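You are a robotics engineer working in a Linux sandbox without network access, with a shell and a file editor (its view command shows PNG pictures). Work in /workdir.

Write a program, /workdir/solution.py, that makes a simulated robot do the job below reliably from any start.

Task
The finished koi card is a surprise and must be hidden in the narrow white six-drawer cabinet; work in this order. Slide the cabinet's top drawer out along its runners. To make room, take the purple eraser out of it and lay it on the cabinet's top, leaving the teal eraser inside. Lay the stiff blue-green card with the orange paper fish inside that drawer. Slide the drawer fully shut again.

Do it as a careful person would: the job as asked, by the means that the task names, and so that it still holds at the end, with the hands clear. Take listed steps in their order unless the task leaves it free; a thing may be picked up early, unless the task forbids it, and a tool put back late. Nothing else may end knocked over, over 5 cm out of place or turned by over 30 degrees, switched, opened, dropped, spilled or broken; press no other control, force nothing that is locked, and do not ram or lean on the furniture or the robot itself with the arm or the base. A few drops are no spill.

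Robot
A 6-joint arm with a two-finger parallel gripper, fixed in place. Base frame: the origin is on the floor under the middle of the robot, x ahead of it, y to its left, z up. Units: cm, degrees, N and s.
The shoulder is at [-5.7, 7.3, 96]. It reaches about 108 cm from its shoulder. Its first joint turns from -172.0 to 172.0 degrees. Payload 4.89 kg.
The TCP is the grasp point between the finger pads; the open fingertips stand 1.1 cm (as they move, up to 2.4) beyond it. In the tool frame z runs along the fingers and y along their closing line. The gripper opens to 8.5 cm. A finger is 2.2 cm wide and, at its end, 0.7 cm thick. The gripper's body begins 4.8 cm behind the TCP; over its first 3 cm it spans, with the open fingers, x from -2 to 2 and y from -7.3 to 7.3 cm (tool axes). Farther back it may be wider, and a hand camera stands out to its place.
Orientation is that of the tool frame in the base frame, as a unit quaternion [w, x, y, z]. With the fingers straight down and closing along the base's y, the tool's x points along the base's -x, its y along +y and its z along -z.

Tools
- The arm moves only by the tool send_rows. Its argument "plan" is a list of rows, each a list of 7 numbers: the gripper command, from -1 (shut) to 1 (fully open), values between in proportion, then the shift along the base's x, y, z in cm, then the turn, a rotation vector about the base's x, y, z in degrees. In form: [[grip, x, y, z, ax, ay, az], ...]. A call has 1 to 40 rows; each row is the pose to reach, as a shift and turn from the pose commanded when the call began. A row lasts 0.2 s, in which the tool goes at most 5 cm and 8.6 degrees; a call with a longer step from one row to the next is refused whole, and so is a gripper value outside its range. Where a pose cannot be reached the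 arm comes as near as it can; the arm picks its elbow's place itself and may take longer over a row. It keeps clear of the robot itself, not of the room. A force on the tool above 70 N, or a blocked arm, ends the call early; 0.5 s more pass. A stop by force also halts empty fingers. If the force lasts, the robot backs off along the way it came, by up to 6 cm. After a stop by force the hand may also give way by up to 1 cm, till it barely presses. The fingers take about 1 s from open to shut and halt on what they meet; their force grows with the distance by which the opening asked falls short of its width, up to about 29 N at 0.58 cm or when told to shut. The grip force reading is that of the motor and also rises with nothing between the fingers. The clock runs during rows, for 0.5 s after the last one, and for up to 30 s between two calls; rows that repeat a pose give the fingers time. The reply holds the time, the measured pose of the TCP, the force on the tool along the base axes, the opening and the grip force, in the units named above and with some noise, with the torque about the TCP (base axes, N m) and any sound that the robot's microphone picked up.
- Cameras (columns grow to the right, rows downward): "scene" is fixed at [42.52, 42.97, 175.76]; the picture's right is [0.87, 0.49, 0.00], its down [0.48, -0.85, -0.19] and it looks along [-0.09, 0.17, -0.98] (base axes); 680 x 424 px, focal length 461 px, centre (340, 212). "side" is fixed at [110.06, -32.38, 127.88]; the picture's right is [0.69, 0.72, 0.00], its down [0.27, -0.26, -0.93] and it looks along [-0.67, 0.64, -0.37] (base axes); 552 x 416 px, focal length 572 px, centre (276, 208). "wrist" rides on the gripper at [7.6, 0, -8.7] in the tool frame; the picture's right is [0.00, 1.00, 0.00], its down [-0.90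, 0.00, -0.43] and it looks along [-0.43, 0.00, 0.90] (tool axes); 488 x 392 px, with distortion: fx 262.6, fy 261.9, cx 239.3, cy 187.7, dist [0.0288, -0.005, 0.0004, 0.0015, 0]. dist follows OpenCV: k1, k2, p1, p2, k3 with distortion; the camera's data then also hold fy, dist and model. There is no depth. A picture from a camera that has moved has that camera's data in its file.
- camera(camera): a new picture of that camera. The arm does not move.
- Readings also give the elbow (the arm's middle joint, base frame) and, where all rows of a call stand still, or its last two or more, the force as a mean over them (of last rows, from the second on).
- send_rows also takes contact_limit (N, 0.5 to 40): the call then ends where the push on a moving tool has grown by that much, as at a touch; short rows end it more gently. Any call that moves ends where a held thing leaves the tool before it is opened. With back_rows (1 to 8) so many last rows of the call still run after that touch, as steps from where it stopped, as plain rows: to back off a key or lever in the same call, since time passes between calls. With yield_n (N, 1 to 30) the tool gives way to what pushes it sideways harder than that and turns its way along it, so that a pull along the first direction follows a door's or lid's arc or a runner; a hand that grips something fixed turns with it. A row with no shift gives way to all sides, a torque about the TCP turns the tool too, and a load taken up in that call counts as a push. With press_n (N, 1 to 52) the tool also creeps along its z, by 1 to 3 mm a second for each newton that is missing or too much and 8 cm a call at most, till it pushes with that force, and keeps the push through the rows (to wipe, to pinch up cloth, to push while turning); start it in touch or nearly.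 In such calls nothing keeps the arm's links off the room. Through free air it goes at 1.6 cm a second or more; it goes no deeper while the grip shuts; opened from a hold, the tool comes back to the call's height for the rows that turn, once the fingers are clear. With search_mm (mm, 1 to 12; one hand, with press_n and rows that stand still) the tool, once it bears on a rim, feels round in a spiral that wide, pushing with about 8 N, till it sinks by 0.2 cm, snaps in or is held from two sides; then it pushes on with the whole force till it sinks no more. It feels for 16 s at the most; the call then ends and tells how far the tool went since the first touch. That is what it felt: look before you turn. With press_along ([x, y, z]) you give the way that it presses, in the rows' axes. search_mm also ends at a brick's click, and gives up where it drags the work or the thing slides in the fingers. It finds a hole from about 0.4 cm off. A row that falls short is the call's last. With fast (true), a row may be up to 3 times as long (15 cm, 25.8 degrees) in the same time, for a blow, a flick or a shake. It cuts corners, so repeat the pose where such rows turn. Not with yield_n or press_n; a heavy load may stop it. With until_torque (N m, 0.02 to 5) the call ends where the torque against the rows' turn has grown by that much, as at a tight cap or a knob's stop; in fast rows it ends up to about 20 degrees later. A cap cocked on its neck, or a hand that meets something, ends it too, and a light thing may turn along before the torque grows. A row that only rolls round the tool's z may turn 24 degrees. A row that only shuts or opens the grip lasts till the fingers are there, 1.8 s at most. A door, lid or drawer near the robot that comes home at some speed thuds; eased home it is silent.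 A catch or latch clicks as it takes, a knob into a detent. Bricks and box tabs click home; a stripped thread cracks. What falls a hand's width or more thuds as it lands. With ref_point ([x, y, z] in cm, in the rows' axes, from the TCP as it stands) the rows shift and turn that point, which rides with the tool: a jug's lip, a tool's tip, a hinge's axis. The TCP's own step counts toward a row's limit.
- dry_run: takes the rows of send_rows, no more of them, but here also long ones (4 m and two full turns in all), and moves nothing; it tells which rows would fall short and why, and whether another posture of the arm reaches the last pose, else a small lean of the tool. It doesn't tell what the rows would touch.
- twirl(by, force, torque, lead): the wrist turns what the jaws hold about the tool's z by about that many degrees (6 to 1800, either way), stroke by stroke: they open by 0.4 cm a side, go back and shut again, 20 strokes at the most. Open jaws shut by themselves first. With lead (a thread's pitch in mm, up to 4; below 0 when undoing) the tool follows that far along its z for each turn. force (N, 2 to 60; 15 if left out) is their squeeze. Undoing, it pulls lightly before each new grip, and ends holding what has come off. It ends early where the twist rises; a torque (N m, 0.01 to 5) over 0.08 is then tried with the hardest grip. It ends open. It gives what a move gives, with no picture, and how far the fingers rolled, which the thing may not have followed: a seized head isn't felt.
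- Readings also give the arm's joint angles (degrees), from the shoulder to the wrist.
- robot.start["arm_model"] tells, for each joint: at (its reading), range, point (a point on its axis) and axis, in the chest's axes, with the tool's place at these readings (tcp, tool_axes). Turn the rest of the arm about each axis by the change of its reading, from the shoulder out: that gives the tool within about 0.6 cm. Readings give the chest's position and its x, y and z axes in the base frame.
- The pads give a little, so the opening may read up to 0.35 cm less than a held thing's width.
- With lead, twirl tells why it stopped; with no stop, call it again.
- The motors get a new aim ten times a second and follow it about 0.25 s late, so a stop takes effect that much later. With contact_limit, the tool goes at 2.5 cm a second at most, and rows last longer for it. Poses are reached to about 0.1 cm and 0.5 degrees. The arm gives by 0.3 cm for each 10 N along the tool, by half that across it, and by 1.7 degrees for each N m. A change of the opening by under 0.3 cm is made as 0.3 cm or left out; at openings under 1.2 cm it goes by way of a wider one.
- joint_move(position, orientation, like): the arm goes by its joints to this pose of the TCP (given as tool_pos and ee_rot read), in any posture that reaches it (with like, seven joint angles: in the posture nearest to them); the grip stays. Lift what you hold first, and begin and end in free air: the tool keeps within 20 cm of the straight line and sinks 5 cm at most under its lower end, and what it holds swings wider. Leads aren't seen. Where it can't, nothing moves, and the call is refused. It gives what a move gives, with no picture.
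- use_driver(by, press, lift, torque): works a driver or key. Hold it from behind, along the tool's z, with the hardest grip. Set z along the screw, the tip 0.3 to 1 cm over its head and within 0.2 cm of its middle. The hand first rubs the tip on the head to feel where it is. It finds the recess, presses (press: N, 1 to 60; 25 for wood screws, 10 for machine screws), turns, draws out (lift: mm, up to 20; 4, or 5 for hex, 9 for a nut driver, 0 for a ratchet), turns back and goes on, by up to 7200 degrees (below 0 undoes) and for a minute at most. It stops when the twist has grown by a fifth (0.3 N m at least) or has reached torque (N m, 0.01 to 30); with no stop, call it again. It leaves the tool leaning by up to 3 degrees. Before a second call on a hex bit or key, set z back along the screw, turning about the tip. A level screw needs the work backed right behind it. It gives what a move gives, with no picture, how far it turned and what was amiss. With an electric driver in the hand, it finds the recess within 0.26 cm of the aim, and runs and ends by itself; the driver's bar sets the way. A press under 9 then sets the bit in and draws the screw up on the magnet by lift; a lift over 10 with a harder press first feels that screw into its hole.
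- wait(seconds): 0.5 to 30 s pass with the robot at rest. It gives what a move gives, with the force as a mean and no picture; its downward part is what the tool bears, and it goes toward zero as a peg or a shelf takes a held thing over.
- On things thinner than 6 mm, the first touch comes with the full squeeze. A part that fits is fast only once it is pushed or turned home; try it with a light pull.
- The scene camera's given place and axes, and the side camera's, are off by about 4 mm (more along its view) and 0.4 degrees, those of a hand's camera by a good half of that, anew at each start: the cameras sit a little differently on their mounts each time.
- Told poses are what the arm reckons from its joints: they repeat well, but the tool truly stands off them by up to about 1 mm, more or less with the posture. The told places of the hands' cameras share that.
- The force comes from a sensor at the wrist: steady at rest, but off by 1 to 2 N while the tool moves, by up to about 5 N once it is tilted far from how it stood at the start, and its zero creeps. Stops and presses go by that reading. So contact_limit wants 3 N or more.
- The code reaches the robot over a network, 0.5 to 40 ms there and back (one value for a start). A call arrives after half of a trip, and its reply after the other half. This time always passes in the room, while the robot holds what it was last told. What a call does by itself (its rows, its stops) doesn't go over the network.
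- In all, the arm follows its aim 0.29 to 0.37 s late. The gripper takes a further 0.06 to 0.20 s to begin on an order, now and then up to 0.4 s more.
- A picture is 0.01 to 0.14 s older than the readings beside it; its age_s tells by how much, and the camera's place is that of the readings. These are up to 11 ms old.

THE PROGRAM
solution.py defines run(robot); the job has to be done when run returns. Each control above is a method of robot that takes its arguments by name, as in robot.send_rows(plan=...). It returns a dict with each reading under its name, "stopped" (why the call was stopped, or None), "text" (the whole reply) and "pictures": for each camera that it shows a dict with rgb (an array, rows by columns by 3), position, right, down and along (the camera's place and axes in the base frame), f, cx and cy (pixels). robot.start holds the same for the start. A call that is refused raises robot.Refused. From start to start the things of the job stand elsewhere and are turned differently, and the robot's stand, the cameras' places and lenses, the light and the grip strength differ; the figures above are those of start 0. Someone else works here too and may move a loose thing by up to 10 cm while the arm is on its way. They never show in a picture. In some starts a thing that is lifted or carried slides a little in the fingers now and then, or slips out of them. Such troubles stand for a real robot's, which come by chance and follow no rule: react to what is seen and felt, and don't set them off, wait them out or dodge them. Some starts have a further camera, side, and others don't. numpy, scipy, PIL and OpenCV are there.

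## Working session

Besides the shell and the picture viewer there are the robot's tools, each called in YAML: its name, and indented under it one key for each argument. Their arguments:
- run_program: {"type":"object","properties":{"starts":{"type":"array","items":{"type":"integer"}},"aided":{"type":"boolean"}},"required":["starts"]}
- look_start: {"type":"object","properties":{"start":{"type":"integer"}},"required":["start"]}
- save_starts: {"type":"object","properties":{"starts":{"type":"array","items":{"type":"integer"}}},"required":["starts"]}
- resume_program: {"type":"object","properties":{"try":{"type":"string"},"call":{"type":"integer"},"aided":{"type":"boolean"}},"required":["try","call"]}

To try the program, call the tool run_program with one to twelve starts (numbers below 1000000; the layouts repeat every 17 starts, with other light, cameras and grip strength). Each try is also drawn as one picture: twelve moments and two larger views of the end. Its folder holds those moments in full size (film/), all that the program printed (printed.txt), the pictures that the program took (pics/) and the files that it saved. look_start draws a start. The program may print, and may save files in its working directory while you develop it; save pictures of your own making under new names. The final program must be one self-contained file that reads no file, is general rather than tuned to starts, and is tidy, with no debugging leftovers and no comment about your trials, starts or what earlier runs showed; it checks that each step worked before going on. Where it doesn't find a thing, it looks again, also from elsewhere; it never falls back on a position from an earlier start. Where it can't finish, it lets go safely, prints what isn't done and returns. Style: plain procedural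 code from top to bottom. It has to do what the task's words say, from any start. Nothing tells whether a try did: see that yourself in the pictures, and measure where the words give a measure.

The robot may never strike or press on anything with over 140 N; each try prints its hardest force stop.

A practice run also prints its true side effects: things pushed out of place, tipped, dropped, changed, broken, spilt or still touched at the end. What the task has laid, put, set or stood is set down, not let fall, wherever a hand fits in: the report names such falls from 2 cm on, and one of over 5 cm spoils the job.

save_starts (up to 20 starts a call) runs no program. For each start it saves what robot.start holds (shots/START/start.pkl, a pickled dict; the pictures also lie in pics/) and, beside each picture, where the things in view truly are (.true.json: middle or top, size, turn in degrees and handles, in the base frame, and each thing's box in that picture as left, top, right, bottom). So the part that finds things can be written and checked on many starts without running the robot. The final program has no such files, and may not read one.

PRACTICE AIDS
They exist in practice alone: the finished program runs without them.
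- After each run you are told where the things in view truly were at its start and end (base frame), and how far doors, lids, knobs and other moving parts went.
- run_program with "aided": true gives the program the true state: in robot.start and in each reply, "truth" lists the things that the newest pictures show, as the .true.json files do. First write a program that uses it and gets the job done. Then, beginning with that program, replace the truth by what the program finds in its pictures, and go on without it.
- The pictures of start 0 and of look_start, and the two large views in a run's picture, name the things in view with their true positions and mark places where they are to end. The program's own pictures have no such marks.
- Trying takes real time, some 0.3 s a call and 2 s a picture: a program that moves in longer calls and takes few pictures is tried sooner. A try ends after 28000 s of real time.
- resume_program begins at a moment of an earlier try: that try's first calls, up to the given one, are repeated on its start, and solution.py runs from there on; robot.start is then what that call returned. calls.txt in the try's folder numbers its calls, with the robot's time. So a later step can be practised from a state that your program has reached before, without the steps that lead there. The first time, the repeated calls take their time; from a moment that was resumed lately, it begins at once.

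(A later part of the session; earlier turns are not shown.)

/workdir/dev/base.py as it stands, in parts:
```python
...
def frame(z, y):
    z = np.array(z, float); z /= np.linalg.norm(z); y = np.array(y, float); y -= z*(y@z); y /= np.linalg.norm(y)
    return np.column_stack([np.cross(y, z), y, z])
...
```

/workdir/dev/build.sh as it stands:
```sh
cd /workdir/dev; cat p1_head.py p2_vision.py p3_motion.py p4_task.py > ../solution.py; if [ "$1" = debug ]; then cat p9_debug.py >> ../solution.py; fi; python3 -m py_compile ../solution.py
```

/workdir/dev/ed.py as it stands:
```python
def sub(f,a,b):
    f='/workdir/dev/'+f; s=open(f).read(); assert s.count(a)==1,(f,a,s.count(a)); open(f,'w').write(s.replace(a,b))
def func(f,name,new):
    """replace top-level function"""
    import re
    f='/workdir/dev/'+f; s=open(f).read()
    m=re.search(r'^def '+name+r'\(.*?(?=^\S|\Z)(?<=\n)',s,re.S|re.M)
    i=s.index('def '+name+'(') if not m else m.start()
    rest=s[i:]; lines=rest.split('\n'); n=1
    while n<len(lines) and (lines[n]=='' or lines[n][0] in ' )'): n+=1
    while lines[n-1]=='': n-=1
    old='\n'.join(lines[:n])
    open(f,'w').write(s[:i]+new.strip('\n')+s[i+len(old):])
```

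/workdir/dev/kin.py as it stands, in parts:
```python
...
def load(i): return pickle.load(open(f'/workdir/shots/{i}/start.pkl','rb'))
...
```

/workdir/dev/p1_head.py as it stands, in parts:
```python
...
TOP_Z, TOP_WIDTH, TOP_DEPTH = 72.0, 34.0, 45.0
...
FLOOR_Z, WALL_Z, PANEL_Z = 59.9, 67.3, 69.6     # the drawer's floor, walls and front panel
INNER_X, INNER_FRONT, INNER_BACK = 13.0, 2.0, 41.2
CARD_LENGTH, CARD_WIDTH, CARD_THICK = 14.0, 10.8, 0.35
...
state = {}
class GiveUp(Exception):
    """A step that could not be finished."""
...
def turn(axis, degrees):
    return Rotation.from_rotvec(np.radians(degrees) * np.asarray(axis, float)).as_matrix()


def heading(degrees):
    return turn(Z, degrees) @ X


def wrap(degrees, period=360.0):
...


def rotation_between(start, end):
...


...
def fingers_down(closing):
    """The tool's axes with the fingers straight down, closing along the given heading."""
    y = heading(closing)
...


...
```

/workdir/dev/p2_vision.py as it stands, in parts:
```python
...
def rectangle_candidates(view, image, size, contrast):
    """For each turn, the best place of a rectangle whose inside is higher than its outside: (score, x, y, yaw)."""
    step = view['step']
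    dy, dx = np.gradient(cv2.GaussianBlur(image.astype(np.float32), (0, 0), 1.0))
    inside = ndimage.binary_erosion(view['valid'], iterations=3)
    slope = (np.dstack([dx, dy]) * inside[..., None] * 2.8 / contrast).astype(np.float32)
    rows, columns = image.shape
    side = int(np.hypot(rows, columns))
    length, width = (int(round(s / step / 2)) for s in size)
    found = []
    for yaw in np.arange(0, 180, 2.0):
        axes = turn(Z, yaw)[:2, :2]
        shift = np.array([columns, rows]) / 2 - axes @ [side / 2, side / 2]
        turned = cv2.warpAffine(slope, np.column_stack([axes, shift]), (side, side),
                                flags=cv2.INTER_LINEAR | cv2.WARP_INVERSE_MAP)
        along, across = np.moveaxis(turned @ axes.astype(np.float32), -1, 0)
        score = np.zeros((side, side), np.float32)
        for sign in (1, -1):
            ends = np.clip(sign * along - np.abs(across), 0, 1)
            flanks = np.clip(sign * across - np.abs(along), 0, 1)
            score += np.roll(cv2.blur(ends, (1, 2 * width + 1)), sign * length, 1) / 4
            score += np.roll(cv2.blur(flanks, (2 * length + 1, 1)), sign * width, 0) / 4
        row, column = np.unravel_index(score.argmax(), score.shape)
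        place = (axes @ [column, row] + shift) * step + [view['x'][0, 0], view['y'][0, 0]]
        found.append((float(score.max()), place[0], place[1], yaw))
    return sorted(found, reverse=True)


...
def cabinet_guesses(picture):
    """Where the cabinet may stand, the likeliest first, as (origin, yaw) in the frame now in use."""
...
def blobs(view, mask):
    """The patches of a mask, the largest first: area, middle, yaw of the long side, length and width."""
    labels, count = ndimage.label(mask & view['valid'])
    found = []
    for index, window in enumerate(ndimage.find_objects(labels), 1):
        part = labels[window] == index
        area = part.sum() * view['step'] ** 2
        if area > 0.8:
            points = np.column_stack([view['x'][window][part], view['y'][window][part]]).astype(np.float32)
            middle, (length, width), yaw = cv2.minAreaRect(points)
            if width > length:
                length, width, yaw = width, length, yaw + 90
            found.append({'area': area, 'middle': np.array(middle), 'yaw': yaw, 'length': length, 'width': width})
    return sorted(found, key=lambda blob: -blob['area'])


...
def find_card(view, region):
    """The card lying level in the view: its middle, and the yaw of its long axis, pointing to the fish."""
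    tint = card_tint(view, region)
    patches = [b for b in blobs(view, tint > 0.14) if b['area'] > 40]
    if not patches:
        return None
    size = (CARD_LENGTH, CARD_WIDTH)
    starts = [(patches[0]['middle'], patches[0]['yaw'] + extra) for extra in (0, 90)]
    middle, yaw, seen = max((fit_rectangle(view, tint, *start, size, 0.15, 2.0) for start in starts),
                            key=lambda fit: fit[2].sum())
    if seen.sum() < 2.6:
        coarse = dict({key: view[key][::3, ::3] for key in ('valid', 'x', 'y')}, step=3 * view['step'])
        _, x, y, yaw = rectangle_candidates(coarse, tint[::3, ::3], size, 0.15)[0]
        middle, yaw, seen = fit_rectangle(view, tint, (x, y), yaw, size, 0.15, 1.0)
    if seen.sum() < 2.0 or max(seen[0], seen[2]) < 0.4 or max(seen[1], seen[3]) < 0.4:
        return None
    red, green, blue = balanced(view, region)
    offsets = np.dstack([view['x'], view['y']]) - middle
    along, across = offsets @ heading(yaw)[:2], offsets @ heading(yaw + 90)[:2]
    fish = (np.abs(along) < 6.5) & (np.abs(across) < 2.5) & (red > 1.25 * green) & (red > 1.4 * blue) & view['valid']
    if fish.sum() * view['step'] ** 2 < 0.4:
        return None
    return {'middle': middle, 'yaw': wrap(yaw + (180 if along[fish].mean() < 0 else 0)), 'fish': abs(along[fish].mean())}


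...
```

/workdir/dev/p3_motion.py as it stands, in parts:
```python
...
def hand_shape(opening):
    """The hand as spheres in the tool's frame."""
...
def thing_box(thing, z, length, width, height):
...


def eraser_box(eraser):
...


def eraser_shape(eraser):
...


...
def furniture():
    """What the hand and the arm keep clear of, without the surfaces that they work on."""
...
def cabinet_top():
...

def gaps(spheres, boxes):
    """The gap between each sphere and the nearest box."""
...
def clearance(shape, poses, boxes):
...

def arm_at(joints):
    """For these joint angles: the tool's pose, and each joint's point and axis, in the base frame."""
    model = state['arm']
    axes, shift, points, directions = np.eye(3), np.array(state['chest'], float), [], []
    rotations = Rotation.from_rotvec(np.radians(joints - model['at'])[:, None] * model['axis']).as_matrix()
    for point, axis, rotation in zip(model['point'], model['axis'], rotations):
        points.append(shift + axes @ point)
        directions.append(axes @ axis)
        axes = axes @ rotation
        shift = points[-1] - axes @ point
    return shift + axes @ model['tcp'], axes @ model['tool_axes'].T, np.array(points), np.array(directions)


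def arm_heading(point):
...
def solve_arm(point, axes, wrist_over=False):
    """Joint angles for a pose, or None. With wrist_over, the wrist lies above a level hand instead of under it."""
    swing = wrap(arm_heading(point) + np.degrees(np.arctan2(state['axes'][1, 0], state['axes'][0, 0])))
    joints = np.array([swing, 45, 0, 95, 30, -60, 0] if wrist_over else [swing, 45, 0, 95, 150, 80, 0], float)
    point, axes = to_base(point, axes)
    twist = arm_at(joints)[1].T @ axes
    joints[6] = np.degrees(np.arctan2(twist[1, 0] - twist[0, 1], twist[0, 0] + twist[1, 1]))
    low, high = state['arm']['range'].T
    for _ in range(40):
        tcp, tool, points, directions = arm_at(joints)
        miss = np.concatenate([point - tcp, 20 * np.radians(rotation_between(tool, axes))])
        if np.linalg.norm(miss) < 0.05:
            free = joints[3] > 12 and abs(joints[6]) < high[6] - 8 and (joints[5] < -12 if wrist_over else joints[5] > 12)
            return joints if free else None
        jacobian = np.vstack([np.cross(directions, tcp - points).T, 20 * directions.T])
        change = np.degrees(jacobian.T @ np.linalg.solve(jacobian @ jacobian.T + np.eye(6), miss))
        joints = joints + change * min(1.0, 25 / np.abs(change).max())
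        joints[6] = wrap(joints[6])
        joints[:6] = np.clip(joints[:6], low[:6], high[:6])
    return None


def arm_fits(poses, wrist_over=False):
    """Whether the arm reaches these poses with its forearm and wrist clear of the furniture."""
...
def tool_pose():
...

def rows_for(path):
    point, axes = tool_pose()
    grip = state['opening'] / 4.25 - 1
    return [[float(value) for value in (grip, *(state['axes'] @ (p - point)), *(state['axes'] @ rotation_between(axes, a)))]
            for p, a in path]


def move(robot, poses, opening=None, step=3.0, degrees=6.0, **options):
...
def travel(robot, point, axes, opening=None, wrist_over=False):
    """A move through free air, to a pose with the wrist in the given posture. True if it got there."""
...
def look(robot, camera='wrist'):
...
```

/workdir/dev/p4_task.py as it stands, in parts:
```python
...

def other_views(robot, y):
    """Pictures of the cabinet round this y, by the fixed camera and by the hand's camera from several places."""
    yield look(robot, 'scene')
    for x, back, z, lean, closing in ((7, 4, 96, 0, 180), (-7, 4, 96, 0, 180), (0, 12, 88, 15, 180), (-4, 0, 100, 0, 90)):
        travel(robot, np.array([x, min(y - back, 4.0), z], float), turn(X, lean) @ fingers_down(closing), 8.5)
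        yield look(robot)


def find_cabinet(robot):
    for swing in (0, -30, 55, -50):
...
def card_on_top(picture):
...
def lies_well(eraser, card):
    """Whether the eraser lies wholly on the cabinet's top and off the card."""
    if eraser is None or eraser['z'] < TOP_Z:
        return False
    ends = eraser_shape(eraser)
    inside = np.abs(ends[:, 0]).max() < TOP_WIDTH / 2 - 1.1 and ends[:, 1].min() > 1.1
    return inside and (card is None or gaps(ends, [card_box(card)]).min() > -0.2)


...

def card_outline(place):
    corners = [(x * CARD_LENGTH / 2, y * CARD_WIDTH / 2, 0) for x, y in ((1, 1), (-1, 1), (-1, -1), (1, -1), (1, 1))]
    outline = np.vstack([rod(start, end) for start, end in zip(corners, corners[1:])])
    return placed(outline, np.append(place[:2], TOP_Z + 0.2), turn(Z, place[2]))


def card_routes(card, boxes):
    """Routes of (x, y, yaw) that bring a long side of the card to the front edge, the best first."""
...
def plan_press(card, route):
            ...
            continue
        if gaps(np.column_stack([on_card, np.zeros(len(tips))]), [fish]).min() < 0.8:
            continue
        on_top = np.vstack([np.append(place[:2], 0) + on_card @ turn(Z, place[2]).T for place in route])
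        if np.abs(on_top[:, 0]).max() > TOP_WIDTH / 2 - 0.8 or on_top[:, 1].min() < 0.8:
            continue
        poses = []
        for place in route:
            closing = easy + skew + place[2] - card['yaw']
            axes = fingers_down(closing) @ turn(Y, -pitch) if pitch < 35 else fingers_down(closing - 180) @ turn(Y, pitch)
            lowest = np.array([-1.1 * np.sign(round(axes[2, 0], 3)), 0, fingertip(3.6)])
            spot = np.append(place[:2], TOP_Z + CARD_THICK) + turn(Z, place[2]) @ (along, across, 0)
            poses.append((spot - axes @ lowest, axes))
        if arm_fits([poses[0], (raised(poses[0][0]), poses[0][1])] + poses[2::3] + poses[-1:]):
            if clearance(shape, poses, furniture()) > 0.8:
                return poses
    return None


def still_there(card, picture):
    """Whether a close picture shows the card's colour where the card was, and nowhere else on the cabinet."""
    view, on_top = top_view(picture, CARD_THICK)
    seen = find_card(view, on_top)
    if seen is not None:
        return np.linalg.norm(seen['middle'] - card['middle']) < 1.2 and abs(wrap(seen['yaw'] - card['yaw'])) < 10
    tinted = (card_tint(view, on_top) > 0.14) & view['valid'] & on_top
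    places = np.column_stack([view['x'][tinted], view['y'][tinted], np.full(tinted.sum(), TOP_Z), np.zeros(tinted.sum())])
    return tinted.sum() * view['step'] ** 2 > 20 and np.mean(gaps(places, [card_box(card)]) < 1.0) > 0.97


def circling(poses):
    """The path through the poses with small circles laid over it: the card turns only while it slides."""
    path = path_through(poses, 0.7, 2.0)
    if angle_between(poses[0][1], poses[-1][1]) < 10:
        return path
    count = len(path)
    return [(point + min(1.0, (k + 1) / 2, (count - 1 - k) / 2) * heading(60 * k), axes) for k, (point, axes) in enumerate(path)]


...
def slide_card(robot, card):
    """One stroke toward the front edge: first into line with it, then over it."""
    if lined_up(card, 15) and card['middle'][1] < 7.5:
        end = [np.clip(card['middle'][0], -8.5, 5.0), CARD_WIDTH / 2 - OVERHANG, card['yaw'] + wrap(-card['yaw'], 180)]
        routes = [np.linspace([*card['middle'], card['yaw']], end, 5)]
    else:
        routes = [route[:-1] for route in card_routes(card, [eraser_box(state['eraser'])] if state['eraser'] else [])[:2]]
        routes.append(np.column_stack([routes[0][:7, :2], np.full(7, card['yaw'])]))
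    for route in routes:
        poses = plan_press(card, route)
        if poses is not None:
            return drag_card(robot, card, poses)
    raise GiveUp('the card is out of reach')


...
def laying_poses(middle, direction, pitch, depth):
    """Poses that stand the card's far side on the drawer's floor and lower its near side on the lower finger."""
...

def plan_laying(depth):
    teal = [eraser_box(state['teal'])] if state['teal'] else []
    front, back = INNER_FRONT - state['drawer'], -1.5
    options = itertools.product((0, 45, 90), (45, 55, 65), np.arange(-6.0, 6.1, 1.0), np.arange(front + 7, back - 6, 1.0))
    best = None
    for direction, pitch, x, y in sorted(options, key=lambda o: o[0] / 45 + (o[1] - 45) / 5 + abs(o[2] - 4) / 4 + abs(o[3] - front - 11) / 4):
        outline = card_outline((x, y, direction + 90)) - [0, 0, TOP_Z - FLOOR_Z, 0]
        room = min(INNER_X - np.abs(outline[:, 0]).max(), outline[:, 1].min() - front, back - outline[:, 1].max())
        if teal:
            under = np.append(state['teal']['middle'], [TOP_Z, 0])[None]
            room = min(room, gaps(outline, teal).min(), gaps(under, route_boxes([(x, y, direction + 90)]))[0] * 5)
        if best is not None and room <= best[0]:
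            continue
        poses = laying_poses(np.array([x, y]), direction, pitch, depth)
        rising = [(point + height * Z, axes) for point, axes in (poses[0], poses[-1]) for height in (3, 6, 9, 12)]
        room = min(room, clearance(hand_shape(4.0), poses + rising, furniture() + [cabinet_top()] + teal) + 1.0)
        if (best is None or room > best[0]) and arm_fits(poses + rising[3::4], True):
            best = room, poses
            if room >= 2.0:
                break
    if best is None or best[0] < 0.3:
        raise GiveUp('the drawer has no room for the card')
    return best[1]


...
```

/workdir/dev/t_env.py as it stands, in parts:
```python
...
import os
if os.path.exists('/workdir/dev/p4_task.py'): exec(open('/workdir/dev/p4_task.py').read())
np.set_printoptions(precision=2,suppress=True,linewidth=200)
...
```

```bash
cd /workdir/dev && python3 - <<'E'
import sys; sys.path.insert(0,'/workdir/dev')
from ed import *
sub('p2_vision.py',"""    return {'middle': middle, 'yaw': wrap(yaw + (180 if along[fish].mean() < 0 else 0)), 'fish': abs(along[fish].mean())}""",
"""    fish_at = along[fish].mean()
    return {'middle': middle, 'yaw': wrap(yaw + (180 if fish_at < 0 else 0)), 'fish': abs(fish_at)}""")
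sub('p2_vision.py',"labels, count = ndimage.label(mask & view['valid'])","labels, _ = ndimage.label(mask & view['valid'])")
sub('p2_vision.py',"shift = np.array([columns, rows])","corner = np.array([columns, rows])")
sub('p2_vision.py',"np.column_stack([axes, shift])","np.column_stack([axes, corner])")
sub('p2_vision.py',"(axes @ [column, row] + shift)","(axes @ [column, row] + corner)")
func('p3_motion.py','arm_at','''
def arm_at(joints):
    """For these joint angles: the tool's pose, and each joint's point and axis, in the base frame."""
    model = state['arm']
    axes, origin, points, directions = np.eye(3), state['chest'], [], []
    rotations = Rotation.from_rotvec(np.radians(joints - model['at'])[:, None] * model['axis']).as_matrix()
    for point, axis, rotation in zip(model['point'], model['axis'], rotations):
        points.append(origin + axes @ point)
        directions.append(axes @ axis)
        axes = axes @ rotation
        origin = points[-1] - axes @ point
    return origin + axes @ model['tcp'], axes @ model['tool_axes'].T, np.array(points), np.array(directions)
''')
sub('p3_motion.py',"""            free = joints[3] > 12 and abs(joints[6]) < high[6] - 8 and (joints[5] < -12 if wrist_over else joints[5] > 12)
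            return joints if free else None""","""            wrist_bend = -joints[5] if wrist_over else joints[5]
            return joints if joints[3] > 12 and wrist_bend > 12 and abs(joints[6]) < high[6] - 8 else None""")
func('p3_motion.py','rows_for','''
def rows_for(path):
    here, now = tool_pose()
    grip = float(state['opening'] / 4.25 - 1)
    steps = [np.array([point - here, rotation_between(now, axes)]) @ state['axes'].T for point, axes in path]
    return [[grip] + step.ravel().tolist() for step in steps]
''')
func('p4_task.py','other_views','''
def other_views(robot, y):
    """Pictures of the cabinet round this y, by the fixed camera and by the hand's camera from several places."""
    yield look(robot, 'scene')
    stands = ((7, 4, 96, 0, 180), (-7, 4, 96, 0, 180), (0, 12, 88, 15, 180), (-4, 0, 100, 0, 90))
    for x, back, z, lean, closing in stands:
        travel(robot, np.array([x, min(y - back, 4.0), z], float), turn(X, lean) @ fingers_down(closing), 8.5)
        yield look(robot)
''')
sub('p4_task.py',"""            closing = easy + skew + place[2] - card['yaw']
            axes = fingers_down(closing) @ turn(Y, -pitch) if pitch < 35 else fingers_down(closing - 180) @ turn(Y, pitch)
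""","""            axes = fingers_down(easy + skew + place[2] - card['yaw']) @ turn(Y, -pitch) @ turn(Z, 180 * (pitch > 35))
""")
sub('p4_task.py',"""    places = np.column_stack([view['x'][tinted], view['y'][tinted], np.full(tinted.sum(), TOP_Z), np.zeros(tinted.sum())])
    return tinted.sum() * view['step'] ** 2 > 20 and""","""    places = np.column_stack(np.broadcast_arrays(view['x'][tinted], view['y'][tinted], TOP_Z, 0.0))
    return len(places) * view['step'] ** 2 > 20 and""")
sub('p4_task.py',"""    count = len(path)
    return [(point + min(1.0, (k + 1) / 2, (count - 1 - k) / 2) * heading(60 * k), axes) for k, (point, axes) in enumerate(path)]""",
"""    radii = [min(1.0, (k + 1) / 2, (len(path) - 1 - k) / 2) for k in range(len(path))]
    return [(point + radii[k] * heading(60 * k), axes) for k, (point, axes) in enumerate(path)]""")
sub('p4_task.py',"""        routes = [route[:-1] for route in card_routes(card, [eraser_box(state['eraser'])] if state['eraser'] else [])[:2]]
""","""        routes = [route[:-1] for route in card_routes(card, [eraser_box(state['eraser'])])[:2]]
""")
func('p4_task.py','plan_laying','''
def laying_places(front, back):
    """Places (x, y, direction, pitch) for the card, first those that leave the hand the most room behind it."""
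    places = itertools.product(np.arange(-6.0, 6.1), np.arange(front + 7, back - 6), (0, 45, 90), (45, 55, 65))
    return sorted(places, key=lambda place: np.abs(np.subtract(place, (4, front + 11, 0, 45)) / (4, 4, 45, 5)).sum())


def plan_laying(depth):
    """Poses that lay the card on a free part of the drawer's floor."""
    teal = [eraser_box(state['teal'])] if state['teal'] else []
    front, back = INNER_FRONT - state['drawer'], -1.5
    most_room, best = -np.inf, None
    for x, y, direction, pitch in laying_places(front, back):
        card = {'middle': (x, y), 'yaw': direction + 90}
        outline = card_outline((x, y, card['yaw']), FLOOR_Z)
        room = min(INNER_X - np.abs(outline[:, 0]).max(), outline[:, 1].min() - front, back - outline[:, 1].max())
        if teal:
            room = min(room, gaps(eraser_shape(state['teal']), [card_box(card, FLOOR_Z)]).min())
        if room <= max(most_room, 0.3):
            continue
        poses = laying_poses(np.array([x, y]), direction, pitch, depth)
        rising = [(point + height * Z, axes) for point, axes in (poses[0], poses[-1]) for height in (3, 6, 9, 12)]
        room = min(room, clearance(hand_shape(4.0), poses + rising, furniture() + [cabinet_top()] + teal) + 1.0)
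        if room > max(most_room, 0.3) and arm_fits(poses + rising[3::4], True):
            most_room, best = room, poses
            if room >= 2.0:
                break
    if best is None:
        raise GiveUp('the drawer has no room for the card')
    return best
''')
sub('p4_task.py',"""    most_room, best = -np.inf, None""","""    most_room, best = 0.3, None""")
sub('p4_task.py',"""        if room <= max(most_room, 0.3):""","""        if room <= most_room:""")
sub('p4_task.py',"""        if room > max(most_room, 0.3) and""","""        if room > most_room and""")
sub('p4_task.py',"""def card_outline(place):""","""def card_outline(place, z=TOP_Z):""")
sub('p4_task.py',"""np.append(place[:2], TOP_Z + 0.2), turn(Z, place[2]))""","""np.append(place[:2], z + 0.2), turn(Z, place[2]))""")
func('p3_motion.py','card_box','''
def card_box(card, z=TOP_Z):
    return thing_box(card, z, CARD_LENGTH, CARD_WIDTH, CARD_THICK)
''')
E
cat > t_cab.py <<'E'
exec(open('/workdir/dev/t_env.py').read())
from multiprocessing import Pool
def f(i):
    s=pickle.load(open(f'/workdir/shots/{i}/start.pkl','rb')); 
    T={}
    for c in s['pictures']:
        for t in json.load(open(f'/workdir/shots/{i}/pics/000_{c}.true.json'))['things']: T[t['name']]=t
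    yaw=T['paper cabinet top']['yaw']; o=np.array(T['paper cabinet top']['top'])*[1,1,0]-22.5*heading(yaw+90)
    state['origin'],state['axes']=np.zeros(3),np.eye(3)
    p=s['pictures']['scene']; line=f'{i}'
    for origin,a in cabinet_guesses(p):
        state['origin'],state['axes']=origin,turn(Z,a)
        line+=f" [{np.linalg.norm(origin-o):.1f} {wrap(a-yaw):.0f} {'C' if card_on_top(p) else '-'}]"
    return line
if __name__=='__main__':
    with Pool(2) as P: print('\n'.join(P.map(f,list(map(int,sys.argv[1:])))))
E
python3 - <<'E'
exec(open('/workdir/dev/t_env.py').read())
for p in (18,45): print(np.abs((fingers_down(30)@turn(Y,-p) if p<35 else fingers_down(30-180)@turn(Y,p))-fingers_down(30)@turn(Y,-p)@turn(Z,180*(p>35))).max())
E
python3 t_cab.py $(seq 2000 2019); python3 t_plan.py | sed 's/.*x-\?[0-9.]* press/press/' | sort | uniq -c; awk 'length>120 {print FILENAME": "FNR": "$0}' p[1-4]*.py
```

```text
0.0
1.1102230246251565e-16
2000 [1.7 0 C] [24.4 -90 C] [17.3 -10 -]
2001 [1.1 0 C] [16.8 6 C] [23.3 -90 C]
2002 [0.1 0 C] [15.7 6 C] [29.9 -92 C]
2003 [0.1 0 C] [32.3 -90 -] [28.4 -86 C]
2004 [0.9 0 C] [47.8 -90 -] [25.6 -92 -]
2005 [0.6 0 C] [15.2 4 C] [45.8 -90 -]
2006 [0.4 0 C] [16.7 6 C] [33.7 -92 -]
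2007 [0.1 0 C] [30.8 -88 C] [24.0 -90 C]
2008 [1.6 0 C] [29.4 -90 -] [16.8 6 C]
2009 [1.2 0 C] [32.6 -90 C] [30.7 -86 C]
2010 [1.2 0 C] [32.4 -90 C] [29.9 -86 C]
2011 [0.9 0 C] [33.0 -90 C] [23.0 -84 C]
2012 [1.6 1 C] [16.9 5 C] [45.2 -91 -]
2013 [0.7 0 C] [32.0 -90 -] [28.9 -86 -]
2014 [0.3 0 C] [32.2 -90 C] [15.4 -8 C]
2015 [1.5 0 C] [46.8 -90 -] [16.2 6 C]
2016 [1.5 0 C] [32.5 -90 C] [16.4 -8 -]
2017 [0.8 0 C] [29.2 -90 -] [33.4 -98 -]
2018 [1.6 0 C] [31.0 -88 C] [29.1 -80 C]
2019 [1.8 0 C] [13.9 6 C] [44.8 -90 -]
      4 press 0.1s tilt 0 | lay 0.0s [  3.14 -23.3   67.4 ] [ 0.71  0.   -0.71]
     10 press 0.1s tilt 0 | lay 0.1s [  3.14 -23.3   67.4 ] [ 0.71  0.   -0.71]
      1 press 0.5s tilt 18 | lay 0.0s [  3.14 -23.3   67.4 ] [ 0.71  0.   -0.71]
      1 press 0.5s tilt 18 | lay 0.1s [  3.14 -23.3   67.4 ] [ 0.71  0.   -0.71]
      1 press 0.9s tilt 18 | lay 0.1s [  3.14 -23.3   67.4 ] [ 0.71  0.   -0.71]
```

```bash
cd /workdir && bash dev/build.sh && wc -l solution.py && cat dev/build.sh && cat dev/faults.sh && cat dev/p8_faults.py
```

```text
1285 solution.py
cd /workdir/dev; cat p1_head.py p2_vision.py p3_motion.py p4_task.py > ../solution.py; if [ "$1" = debug ]; then cat p9_debug.py >> ../solution.py; fi; python3 -m py_compile ../solution.py
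# usage: faults.sh name:layout ...
cd /workdir/dev; bash build.sh debug; python3 - "$@" <<'P'
import sys,json
exec(open('/workdir/dev/t_env.py').read())
t={a.split(':')[0]:truth(int(a.split(':')[1])%17)['koi slider card']['centre'][:2] for a in sys.argv[1:]}
open('/workdir/solution.py','a').write('\nFAULTS = %r\n'%json.dumps(t)+open('/workdir/dev/p8_faults.py').read())
P


_run2 = run
def run(robot):
    import json
    names = [t for t in robot.start['truth'] if t['name'] == 'koi slider card'][0]['centre']
    table = json.loads(FAULTS)
    fault = min(table, key=lambda k: np.linalg.norm(np.array(table[k]) - names[:2]))
    print('fault', fault)
    g = globals(); count = {}
    def once(name, new, times=1):
        old = g[name]
        def f(*a, **k):
            count[name] = count.get(name, 0) + 1
            return (new(old, *a, **k) if count[name] <= times else old(*a, **k))
        g[name] = f
    def boom(old, *a, **k): raise GiveUp('fault')
    if fault == 'block':
        once('plan_laying', lambda old, d: [(p - 7.5 * Y, a) for p, a in old(d)])
    if fault == 'lean':
        def lean(old, robot, poses):
            s, l = tool_pose()
            move(robot, [(s + 2 * Z, l), (np.array([0, -15, 77.]), reaching(90, 15)), (np.array([4.5, -23, 77.]), reaching(0, 15)), (np.array([5.5, -23, 74.]), reaching(0, 25))], step=1.2, degrees=4)
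            set_grip(robot, 6.0); shift(robot, -5 * X)
        once('lay_card', lean)
    if fault == 'early':
        def early(old, robot, poses):
            s, l = tool_pose()
            move(robot, [(s + 0.3 * Z - 4.5 * Y, l)], step=1.2, degrees=4)
            set_grip(robot, 8.5); shift(robot, -8 * Y)
        once('lay_card', early)
    if fault == 'hold_eraser': once('plan_eraser_place', boom)
    if fault == 'hold_card':
        def mid(old, robot, poses):
            s, l = tool_pose()
            move(robot, [(s + 2 * Z, l), (np.array([0, -15, 77.]), reaching(90, 15)), (np.array([-4.9, -23, 78.4]), reaching(0, 45))], step=1.2, degrees=4)
            raise GiveUp('fault')
        once('lay_card', mid)
    if fault == 'blind':
        once('cabinet_guesses', lambda old, p: [], 3)
        once('eraser_in', lambda old, p, z: None, 16)
        old_ct = g['card_on_top']; n = [0]
        def ct(p):
            if state['drawer'] > 20 and state['eraser'] is not None:
                n[0] += 1
                if n[0] < 8: return None
            return old_ct(p)
        g['card_on_top'] = ct
    _run2(robot)
```

```bash
cd /workdir && sed -n 1,420p solution.py
```

```text
"""Hide the koi card in the top drawer of the white cabinet.

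Open the drawer, lay the purple eraser on the cabinet, slide the card over the front edge, pinch it,
lay it in the drawer and shut the drawer.

Units are cm, degrees and N. Once the cabinet is found, places are given in its frame: the origin is on
the floor under the middle of its front, x runs to the right, y into the cabinet and z up.
"""
import functools
import itertools

import cv2
import numpy as np
from scipy import ndimage
from scipy.spatial.transform import Rotation

X, Y, Z = np.eye(3)

# The cabinet and the things of the job.
TOP_Z, TOP_WIDTH, TOP_DEPTH = 72.0, 34.0, 45.0
RACK_Y = 28.5                                   # the tape rack stands on the top from here on
RAIL_Z = 69.7                                   # lower edge of the rail over the drawer
HANDLE = np.array([0.0, -4.0, 64.4])
TRAVEL = 36.5
FLOOR_Z, WALL_Z, PANEL_Z = 59.9, 67.3, 69.6     # the drawer's floor, walls and front panel
INNER_X, INNER_FRONT, INNER_BACK = 13.0, 2.0, 41.2
CARD_LENGTH, CARD_WIDTH, CARD_THICK = 14.0, 10.8, 0.35
ERASER_LENGTH, ERASER_WIDTH, ERASER_THICK = 6.2, 2.2, 1.2

CLEAR_Z = 84.0                                  # from this height on the TCP travels freely
OVERHANG = 4.0                                  # how far the card is slid over the front edge
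TIP_GAP = 0.8                                   # between the pinching fingertips and the cabinet

# What is known so far: the cabinet's frame, the last readings, the grip asked for, the drawer's place.
state = {}


class GiveUp(Exception):
    """A step that could not be finished."""


# ---------------------------------------------------------------- geometry

def turn(axis, degrees):
    return Rotation.from_rotvec(np.radians(degrees) * np.asarray(axis, float)).as_matrix()


def heading(degrees):
    return turn(Z, degrees) @ X


def wrap(degrees, period=360.0):
    return (degrees + period / 2) % period - period / 2


def rotation_between(start, end):
    return np.degrees(Rotation.from_matrix(end @ start.T).as_rotvec())


def angle_between(start, end):
    return np.linalg.norm(rotation_between(start, end))


def fingers_down(closing):
    """The tool's axes with the fingers straight down, closing along the given heading."""
    y = heading(closing)
    return np.column_stack([np.cross(y, -Z), y, -Z])


def reaching(direction, pitch):
    """The tool's axes pointing along a heading and down by the pitch, with one finger above the other."""
    return fingers_down(direction) @ turn(X, pitch - 90)


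def to_base(point, axes):
    return state['origin'] + state['axes'] @ point, state['axes'] @ axes


def from_base(point, axes):
    return state['axes'].T @ (point - state['origin']), state['axes'].T @ axes


# ---------------------------------------------------------------- pictures

def project(picture, points):
    """Pixels of points in the cabinet's frame; points behind the camera fall outside the picture."""
    base = state['origin'] + np.asarray(points, float) @ state['axes'].T
    seen = (base - picture['position']) @ np.array([picture['right'], picture['down'], picture['along']]).T
    depth = np.maximum(seen[..., 2], 1e-3)
    x, y = np.clip(seen[..., 0] / depth, -2, 2), np.clip(seen[..., 1] / depth, -2, 2)
    k1, k2, p1, p2, k3 = picture.get('dist', np.zeros(5))
    r = x * x + y * y
    gain = 1 + k1 * r + k2 * r ** 2 + k3 * r ** 3
    column = picture['f'] * (x * gain + 2 * p1 * x * y + p2 * (r + 2 * x * x)) + picture['cx']
    row = picture.get('fy', picture['f']) * (y * gain + p1 * (r + 2 * y * y) + 2 * p2 * x * y) + picture['cy']
    return np.stack([column, row], -1)


def camera_place(picture):
    return from_base(np.asarray(picture['position'], float), np.eye(3))[0]


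def plan_view(picture, z, xs, ys, step):
    """The picture laid onto the level plane at height z: its colours, where they are valid, and their places."""
    x, y = np.meshgrid(np.arange(xs[0], xs[1], step), np.arange(ys[0], ys[1], step))
    pixels = project(picture, np.dstack([x, y, np.full_like(x, z)])).astype(np.float32)
    rgb = cv2.GaussianBlur(np.asarray(picture['rgb'], np.float32), (0, 0), 0.6)
    height, width = rgb.shape[:2]
    valid = ((pixels > 0.5) & (pixels < [width - 1.5, height - 1.5])).all(-1)
    rgb = cv2.remap(rgb, pixels[..., 0], pixels[..., 1], cv2.INTER_LINEAR, borderMode=cv2.BORDER_REPLICATE)
    return {'rgb': rgb + 4.0, 'valid': valid, 'x': x, 'y': y, 'step': step}


def sample(view, image, points):
    places = [(points[..., 1] - view['y'][0, 0]) / view['step'], (points[..., 0] - view['x'][0, 0]) / view['step']]
    return ndimage.map_coordinates(image.astype(np.float32), places, order=1, mode='nearest')


def sample_round(view, image, middle, yaw, along, across):
    """Samples over a patch given by its limits along and across a heading from the middle."""
    grid = np.dstack(np.meshgrid(np.linspace(*along, 8), np.linspace(*across, 5)))
    return sample(view, image, middle + grid @ turn(Z, yaw)[:2, :2].T)


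def brightness(view):
    return np.log(view['rgb'].mean(-1))


def balanced(view, region):
    """Red, green and blue as shares of the white that fills most of the region."""
    colours = view['rgb'][region & view['valid']]
    if len(colours) < 50:
        return np.zeros((3,) + region.shape, np.float32) + 1e-3
    level = colours.min(1)
    white = np.median(colours[level >= np.percentile(level, 60)], 0)
    return np.moveaxis(view['rgb'] / white, -1, 0)


def rectangle_candidates(view, image, size, contrast):
    """For each turn, the best place of a rectangle whose inside is higher than its outside: (score, x, y, yaw)."""
    step = view['step']
    dy, dx = np.gradient(cv2.GaussianBlur(image.astype(np.float32), (0, 0), 1.0))
    inside = ndimage.binary_erosion(view['valid'], iterations=3)
    slope = (np.dstack([dx, dy]) * inside[..., None] * 2.8 / contrast).astype(np.float32)
    rows, columns = image.shape
    side = int(np.hypot(rows, columns))
    length, width = (int(round(s / step / 2)) for s in size)
    found = []
    for yaw in np.arange(0, 180, 2.0):
        axes = turn(Z, yaw)[:2, :2]
        corner = np.array([columns, rows]) / 2 - axes @ [side / 2, side / 2]
        turned = cv2.warpAffine(slope, np.column_stack([axes, corner]), (side, side),
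                                flags=cv2.INTER_LINEAR | cv2.WARP_INVERSE_MAP)
        along, across = np.moveaxis(turned @ axes.astype(np.float32), -1, 0)
        score = np.zeros((side, side), np.float32)
        for sign in (1, -1):
            ends = np.clip(sign * along - np.abs(across), 0, 1)
            flanks = np.clip(sign * across - np.abs(along), 0, 1)
            score += np.roll(cv2.blur(ends, (1, 2 * width + 1)), sign * length, 1) / 4
            score += np.roll(cv2.blur(flanks, (2 * length + 1, 1)), sign * width, 0) / 4
        row, column = np.unravel_index(score.argmax(), score.shape)
        place = (axes @ [column, row] + corner) * step + [view['x'][0, 0], view['y'][0, 0]]
        found.append((float(score.max()), place[0], place[1], yaw))
    return sorted(found, reverse=True)


def fit_rectangle(view, image, middle, yaw, size, contrast, reach):
    """Draw a rectangle onto the edges near it. Gives its middle, its yaw and the share seen of each side."""
    middle = np.array(middle, float)
    spread = np.linspace(-0.94, 0.94, 40)
    for span in np.geomspace(reach, 3 * view['step'], 4):
        offsets = np.arange(-span, span + 1e-6, view['step'] / 3)
        equations, misses, edges = [], [], []
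        for side in range(4):
            normal, tangent = heading(yaw + 90 * side)[:2], heading(yaw + 90 * side + 90)[:2]
            along = spread * size[1 - side % 2] / 2
            points = middle + normal * size[side % 2] / 2 + along[:, None] * tangent
            probes = points[:, None] + offsets[:, None] * normal
            gap = 1.5 * view['step'] * normal
            drop = sample(view, image, probes - gap) - sample(view, image, probes + gap)
            drop *= sample(view, view['valid'], probes + gap) * sample(view, view['valid'], probes - gap) > 0.99
            misses.append(offsets[drop.argmax(1)])
            edges.append(drop.max(1) > contrast / 2)
            equations.append(np.column_stack([np.tile(normal, (len(along), 1)), -along, np.ones_like(along)]))
        equations, misses, edges = np.vstack(equations), np.concatenate(misses), np.concatenate(edges)
        change = np.zeros(4)
        for scale in np.geomspace(span, 1.5 * view['step'], 8):
            weights = edges / (1 + ((misses - equations @ change) / scale) ** 2) ** 2
            change = np.linalg.solve(equations.T @ (weights[:, None] * equations) + np.diag([0.1, 0.1, 1, 3]),
                                     equations.T @ (weights * misses))
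        middle, yaw = middle + change[:2], yaw + np.degrees(change[2])
    agree = edges & (np.abs(misses - equations @ change) < 2.5 * view['step'])
    return middle, yaw, agree.reshape(4, -1).mean(1)


def cabinet_guesses(picture):
    """Where the cabinet may stand, the likeliest first, as (origin, yaw) in the frame now in use."""
    view = plan_view(picture, TOP_Z, (-130, 140), (-135, 135), 2.0)
    if view['valid'].sum() < 200:
        return []
    xs, ys = view['x'][view['valid']], view['y'][view['valid']]
    view = plan_view(picture, TOP_Z, (xs.min() - 10, xs.max() + 10), (ys.min() - 10, ys.max() + 10), 0.5)
    guesses = []
    for score, x, y, yaw in rectangle_candidates(view, brightness(view), (TOP_WIDTH, TOP_DEPTH), 0.15):
        middle = np.array([x, y, 0.0])
        if heading(yaw + 90) @ middle < 0:
            yaw += 180
        origin = middle - heading(yaw + 90) * TOP_DEPTH / 2
        new = all(np.linalg.norm(origin - o) > 5 or abs(wrap(yaw - a)) > 15 for o, a in guesses)
        if score > 0.25 and new and 45 < np.linalg.norm(origin) < 100:
            guesses.append((origin, yaw))
    return guesses[:3]


def whiteness(view, region):
    """High on white paint, low on whatever is darker or coloured; thin seams are wiped out."""
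    level = ndimage.grey_closing(balanced(view, region).min(0), size=int(0.8 / view['step']) | 1)
    return np.clip(level, 0.62, 0.95)


def refine_cabinet(picture):
    """Set the cabinet's frame by the edges of its top. False if the front and both sides aren't there."""
    view, on_top = top_view(picture, 0.0)
    middle, yaw, seen = fit_rectangle(view, whiteness(view, on_top), (0, TOP_DEPTH / 2), 0.0,
                                      (TOP_WIDTH, TOP_DEPTH), 0.08, 3.5)
    if seen[3] < 0.45 or min(seen[0], seen[2]) < 0.15:
        return False
    front = np.append(middle, 0) - heading(yaw + 90) * TOP_DEPTH / 2
    state['origin'], state['axes'] = to_base(front, turn(Z, yaw))
    return True


def blobs(view, mask):
    """The patches of a mask, the largest first: area, middle, yaw of the long side, length and width."""
    labels, _ = ndimage.label(mask & view['valid'])
    found = []
    for index, window in enumerate(ndimage.find_objects(labels), 1):
        part = labels[window] == index
        area = part.sum() * view['step'] ** 2
        if area > 0.8:
            points = np.column_stack([view['x'][window][part], view['y'][window][part]]).astype(np.float32)
            middle, (length, width), yaw = cv2.minAreaRect(points)
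            if width > length:
                length, width, yaw = width, length, yaw + 90
            found.append({'area': area, 'middle': np.array(middle), 'yaw': yaw, 'length': length, 'width': width})
    return sorted(found, key=lambda blob: -blob['area'])


def top_view(picture, height):
    view = dict(plan_view(picture, TOP_Z + height, (-26, 26), (-10, RACK_Y + 2), 0.12), floor=TOP_Z)
    on_top = (np.abs(view['x']) < TOP_WIDTH / 2) & (view['y'] > 0) & (view['y'] < RACK_Y)
    return view, on_top


def drawer_view(picture, height):
    """A plan view inside the drawer, valid only where the line of sight passes under the cabinet's rail."""
    front, back = INNER_FRONT - state['drawer'], INNER_BACK - state['drawer']
    view = plan_view(picture, FLOOR_Z + height, (-INNER_X - 4, INNER_X + 4), (front - 4, back + 4), 0.1)
    view['floor'], eye = FLOOR_Z, camera_place(picture)
    for z in (RAIL_Z, TOP_Z):
        share = (z - FLOOR_Z - height) / (eye[2] - FLOOR_Z - height)
        view['valid'] &= view['y'] + share * (eye[1] - view['y']) < 0
    return view, (np.abs(view['x']) < INNER_X) & (view['y'] > front) & (view['y'] < back)


def card_tint(view, region):
    """How blue-green each place is."""
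    red, green, blue = balanced(view, region)
    cool = np.maximum(green, blue)
    return np.clip((cool - red) / (cool + 0.1), 0, 0.3) * (green > red)


def find_card(view, region):
    """The card lying level in the view: its middle, and the yaw of its long axis, pointing to the fish."""
    tint = card_tint(view, region)
    patches = [b for b in blobs(view, tint > 0.14) if b['area'] > 40]
    if not patches:
        return None
    size = (CARD_LENGTH, CARD_WIDTH)
    starts = [(patches[0]['middle'], patches[0]['yaw'] + extra) for extra in (0, 90)]
    middle, yaw, seen = max((fit_rectangle(view, tint, *start, size, 0.15, 2.0) for start in starts),
                            key=lambda fit: fit[2].sum())
    if seen.sum() < 2.6:
        coarse = dict({key: view[key][::3, ::3] for key in ('valid', 'x', 'y')}, step=3 * view['step'])
        _, x, y, yaw = rectangle_candidates(coarse, tint[::3, ::3], size, 0.15)[0]
        middle, yaw, seen = fit_rectangle(view, tint, (x, y), yaw, size, 0.15, 1.0)
    if seen.sum() < 2.0 or max(seen[0], seen[2]) < 0.4 or max(seen[1], seen[3]) < 0.4:
        return None
    red, green, blue = balanced(view, region)
    offsets = np.dstack([view['x'], view['y']]) - middle
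    along, across = offsets @ heading(yaw)[:2], offsets @ heading(yaw + 90)[:2]
    fish = (np.abs(along) < 6.5) & (np.abs(across) < 2.5) & (red > 1.25 * green) & (red > 1.4 * blue) & view['valid']
    if fish.sum() * view['step'] ** 2 < 0.4:
        return None
    fish_at = along[fish].mean()
    return {'middle': middle, 'yaw': wrap(yaw + (180 if fish_at < 0 else 0)), 'fish': abs(fish_at)}


def find_eraser(view, region, colour):
    """An eraser, found by its sleeve: its middle and the yaw from the sleeve to the bare rubber."""
    red, green, blue = balanced(view, region)
    if colour == 'purple':
        mask = (blue > 1.3 * green) & (red > 1.08 * green) & (blue > 0.95 * red) & (blue > 0.1)
    else:
        mask = (green > 1.35 * red) & (blue > 1.25 * red) & (blue < 1.3 * green) & (green > 0.06)
    mask = ndimage.binary_closing(ndimage.binary_opening(mask, iterations=1), iterations=4)
    for sleeve in blobs(view, mask):
        middle, yaw = sleeve['middle'], sleeve['yaw']
        whole = sample_round(view, view['valid'], middle, yaw, (-2.3, 2.3), (-1.3, 1.3)).min() > 0.99
        inside = sample(view, region, middle[None])[0] > 0
        if whole and inside and 2.0 < sleeve['area'] < 17 and 2.6 < sleeve['length'] < 5.8:
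            break
    else:
        return None
    light, ends = brightness(view), []
    for yaw in (yaw, yaw + 180):
        rubber, left, right = (sample_round(view, light, middle, yaw, (2.4, 3.7), across)
                               for across in ((-0.6, 0.6), (1.1, 1.9), (-1.9, -1.1)))
        ends.append((rubber.mean() - (left.min(0) + right.min(0)).mean() / 2, yaw))
    yaw = max(ends)[1]
    return {'middle': middle + 0.95 * heading(yaw)[:2], 'sleeve': middle, 'yaw': wrap(yaw), 'z': view['floor']}


def drawer_seen_out(picture):
    """How far the drawer stands out, by the bright upper edge of its front panel; None if that isn't seen."""
    view = plan_view(picture, PANEL_Z, (-13.5, 13.5), (-TRAVEL - 5, 8), 0.1)
    flanks = np.abs(view['x'][0]) > 7
    rows = view['valid'][:, flanks].all(1)
    if rows.sum() < 50:
        return None
    ys, profile = view['y'][rows, 0], np.median(view['rgb'].min(-1)[rows][:, flanks], 1)
    bright = np.flatnonzero(profile > 0.88 * profile.max())
    if bright[0] < 8:
        return None
    first = max(1, bright[0] - 15)
    return -ys[first + np.gradient(profile)[first:bright[0] + 2].argmax()]


# ---------------------------------------------------------------- the hand, the arm and the room

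def fingertip(opening):
    """How far the fingertips stand beyond the TCP."""
    return np.sqrt(5.75 ** 2 - (opening / 2 - 0.55) ** 2) - 3.3


def rod(start, end, radius=0.0):
    """A row of spheres (x, y, z, radius) between two points."""
    count = int(np.linalg.norm(np.subtract(end, start)) / max(0.7, radius / 2)) + 2
    return np.column_stack([np.linspace(start, end, count), np.full(count, radius)])


@functools.cache
def hand_shape(opening):
    """The hand as spheres in the tool's frame."""
    tip, half = fingertip(opening), opening / 2
    swing = 0.8 * (1 - opening / 8.5)
    knuckle_y, knuckle_z = 3.06 + 3.17 * np.cos(swing - 0.12), -8.5 + 3.17 * np.sin(swing - 0.12)
    parts = [rod((0, 0, -12), (0, 0, -26), 4.0), rod((8.2, 0, -9.9), (8.4, 0, -9.9), 2.2),
             rod((4, 0, -12.3), (7, 0, -11), 1.0)]
    for x, y in itertools.product((1, -1), repeat=2):
        parts += [rod((1.1 * x, half * y, tip), (1.1 * x, (half + 0.7) * y, tip)),
                  rod((0, half * y, tip), (0.6 * x, half * y, tip)),
                  rod((1.1 * x, half * y, tip - 0.6), (1.1 * x, half * y, tip - 1.8)),
                  rod((1.2 * x, (half + 1.45) * y, tip - 0.7), (1.4 * x, (half + 1.45) * y, tip - 4.0)),
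                  rod((0.8 * x, (half + 2.5) * y, tip - 5.0), (1.2 * x, knuckle_y * y, knuckle_z), 0.7),
                  rod((2.0 * x, (half + 1.0) * y, tip - 4.5), (2.0 * x, 1.5 * y, -8.0)),
                  rod((3.8 * x, 0, -9.8), (2.7 * x, 2.7 * y, -9.8)), rod((2.7 * x, 2.7 * y, -9.8), (0, 4.4 * y, -9.5)),
                  rod((-4.6 + 0.7 * x, 1.9 * y, -8.0), (-4.6 + 0.7 * x, 1.9 * y, -12.3))]
    return np.vstack(parts)


def placed(shape, point, axes):
    return np.column_stack([point + shape[:, :3] @ axes.T, shape[:, 3]])


def box(xs, ys, zs):
    """An upright box as its middle, its half sizes and its yaw."""
    ends = np.array([xs, ys, zs], float)
    return np.concatenate([ends.mean(1), np.abs(ends[:, 1] - ends[:, 0]) / 2, [0.0]])


def thing_box(thing, z, length, width, height):
    return np.array([*thing['middle'], z + height / 2, length / 2, width / 2, height / 2, thing['yaw']])


def eraser_box(eraser):
    return thing_box(eraser, eraser['z'], ERASER_LENGTH, ERASER_WIDTH, ERASER_THICK)


def eraser_shape(eraser):
    spheres = rod((-2.1, 0, ERASER_THICK / 2), (2.1, 0, ERASER_THICK / 2), ERASER_WIDTH / 2)
    return placed(spheres, np.append(eraser['middle'], eraser['z']), turn(Z, eraser['yaw']))


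def card_box(card, z=TOP_Z):
    return thing_box(card, z, CARD_LENGTH, CARD_WIDTH, CARD_THICK)


def furniture():
    """What the hand and the arm keep clear of, without the surfaces that they work on."""
    out, half = state['drawer'], TOP_WIDTH / 2
    boxes = [box((-half, half), (0, 0.6), (RAIL_Z, TOP_Z - 0.9)),
             box((10.5, 14.5), (-1.5, 0), (RAIL_Z - 0.3, TOP_Z - 0.3)),               # the lock
             box((-half, half), (RACK_Y, TOP_DEPTH), (TOP_Z, TOP_Z + 6)),
             box((-14.8, 14.8), (-out, INNER_FRONT - out), (58, PANEL_Z)),
             box((-INNER_X, INNER_X), (INNER_BACK - out, TOP_DEPTH), (58, WALL_Z)),
             box((22.5, 100), (-80, TOP_DEPTH), (0, 78)), box((31, 100), (-30, TOP_DEPTH), (78, 100))]  # the desk
    for side in (1, -1):
        boxes += [box((side * INNER_X, side * (INNER_X + 0.7)), (-out, INNER_BACK - out), (58, WALL_Z)),
                  box((side * 14.7, side * half), (0, TOP_DEPTH), (0, TOP_Z - 0.9))]
    return boxes


def cabinet_top():
    return box((-TOP_WIDTH / 2, TOP_WIDTH / 2), (0, TOP_DEPTH), (RAIL_Z, TOP_Z))


def gaps(spheres, boxes):
    """The gap between each sphere and the nearest box."""
    boxes = np.array(boxes)
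```

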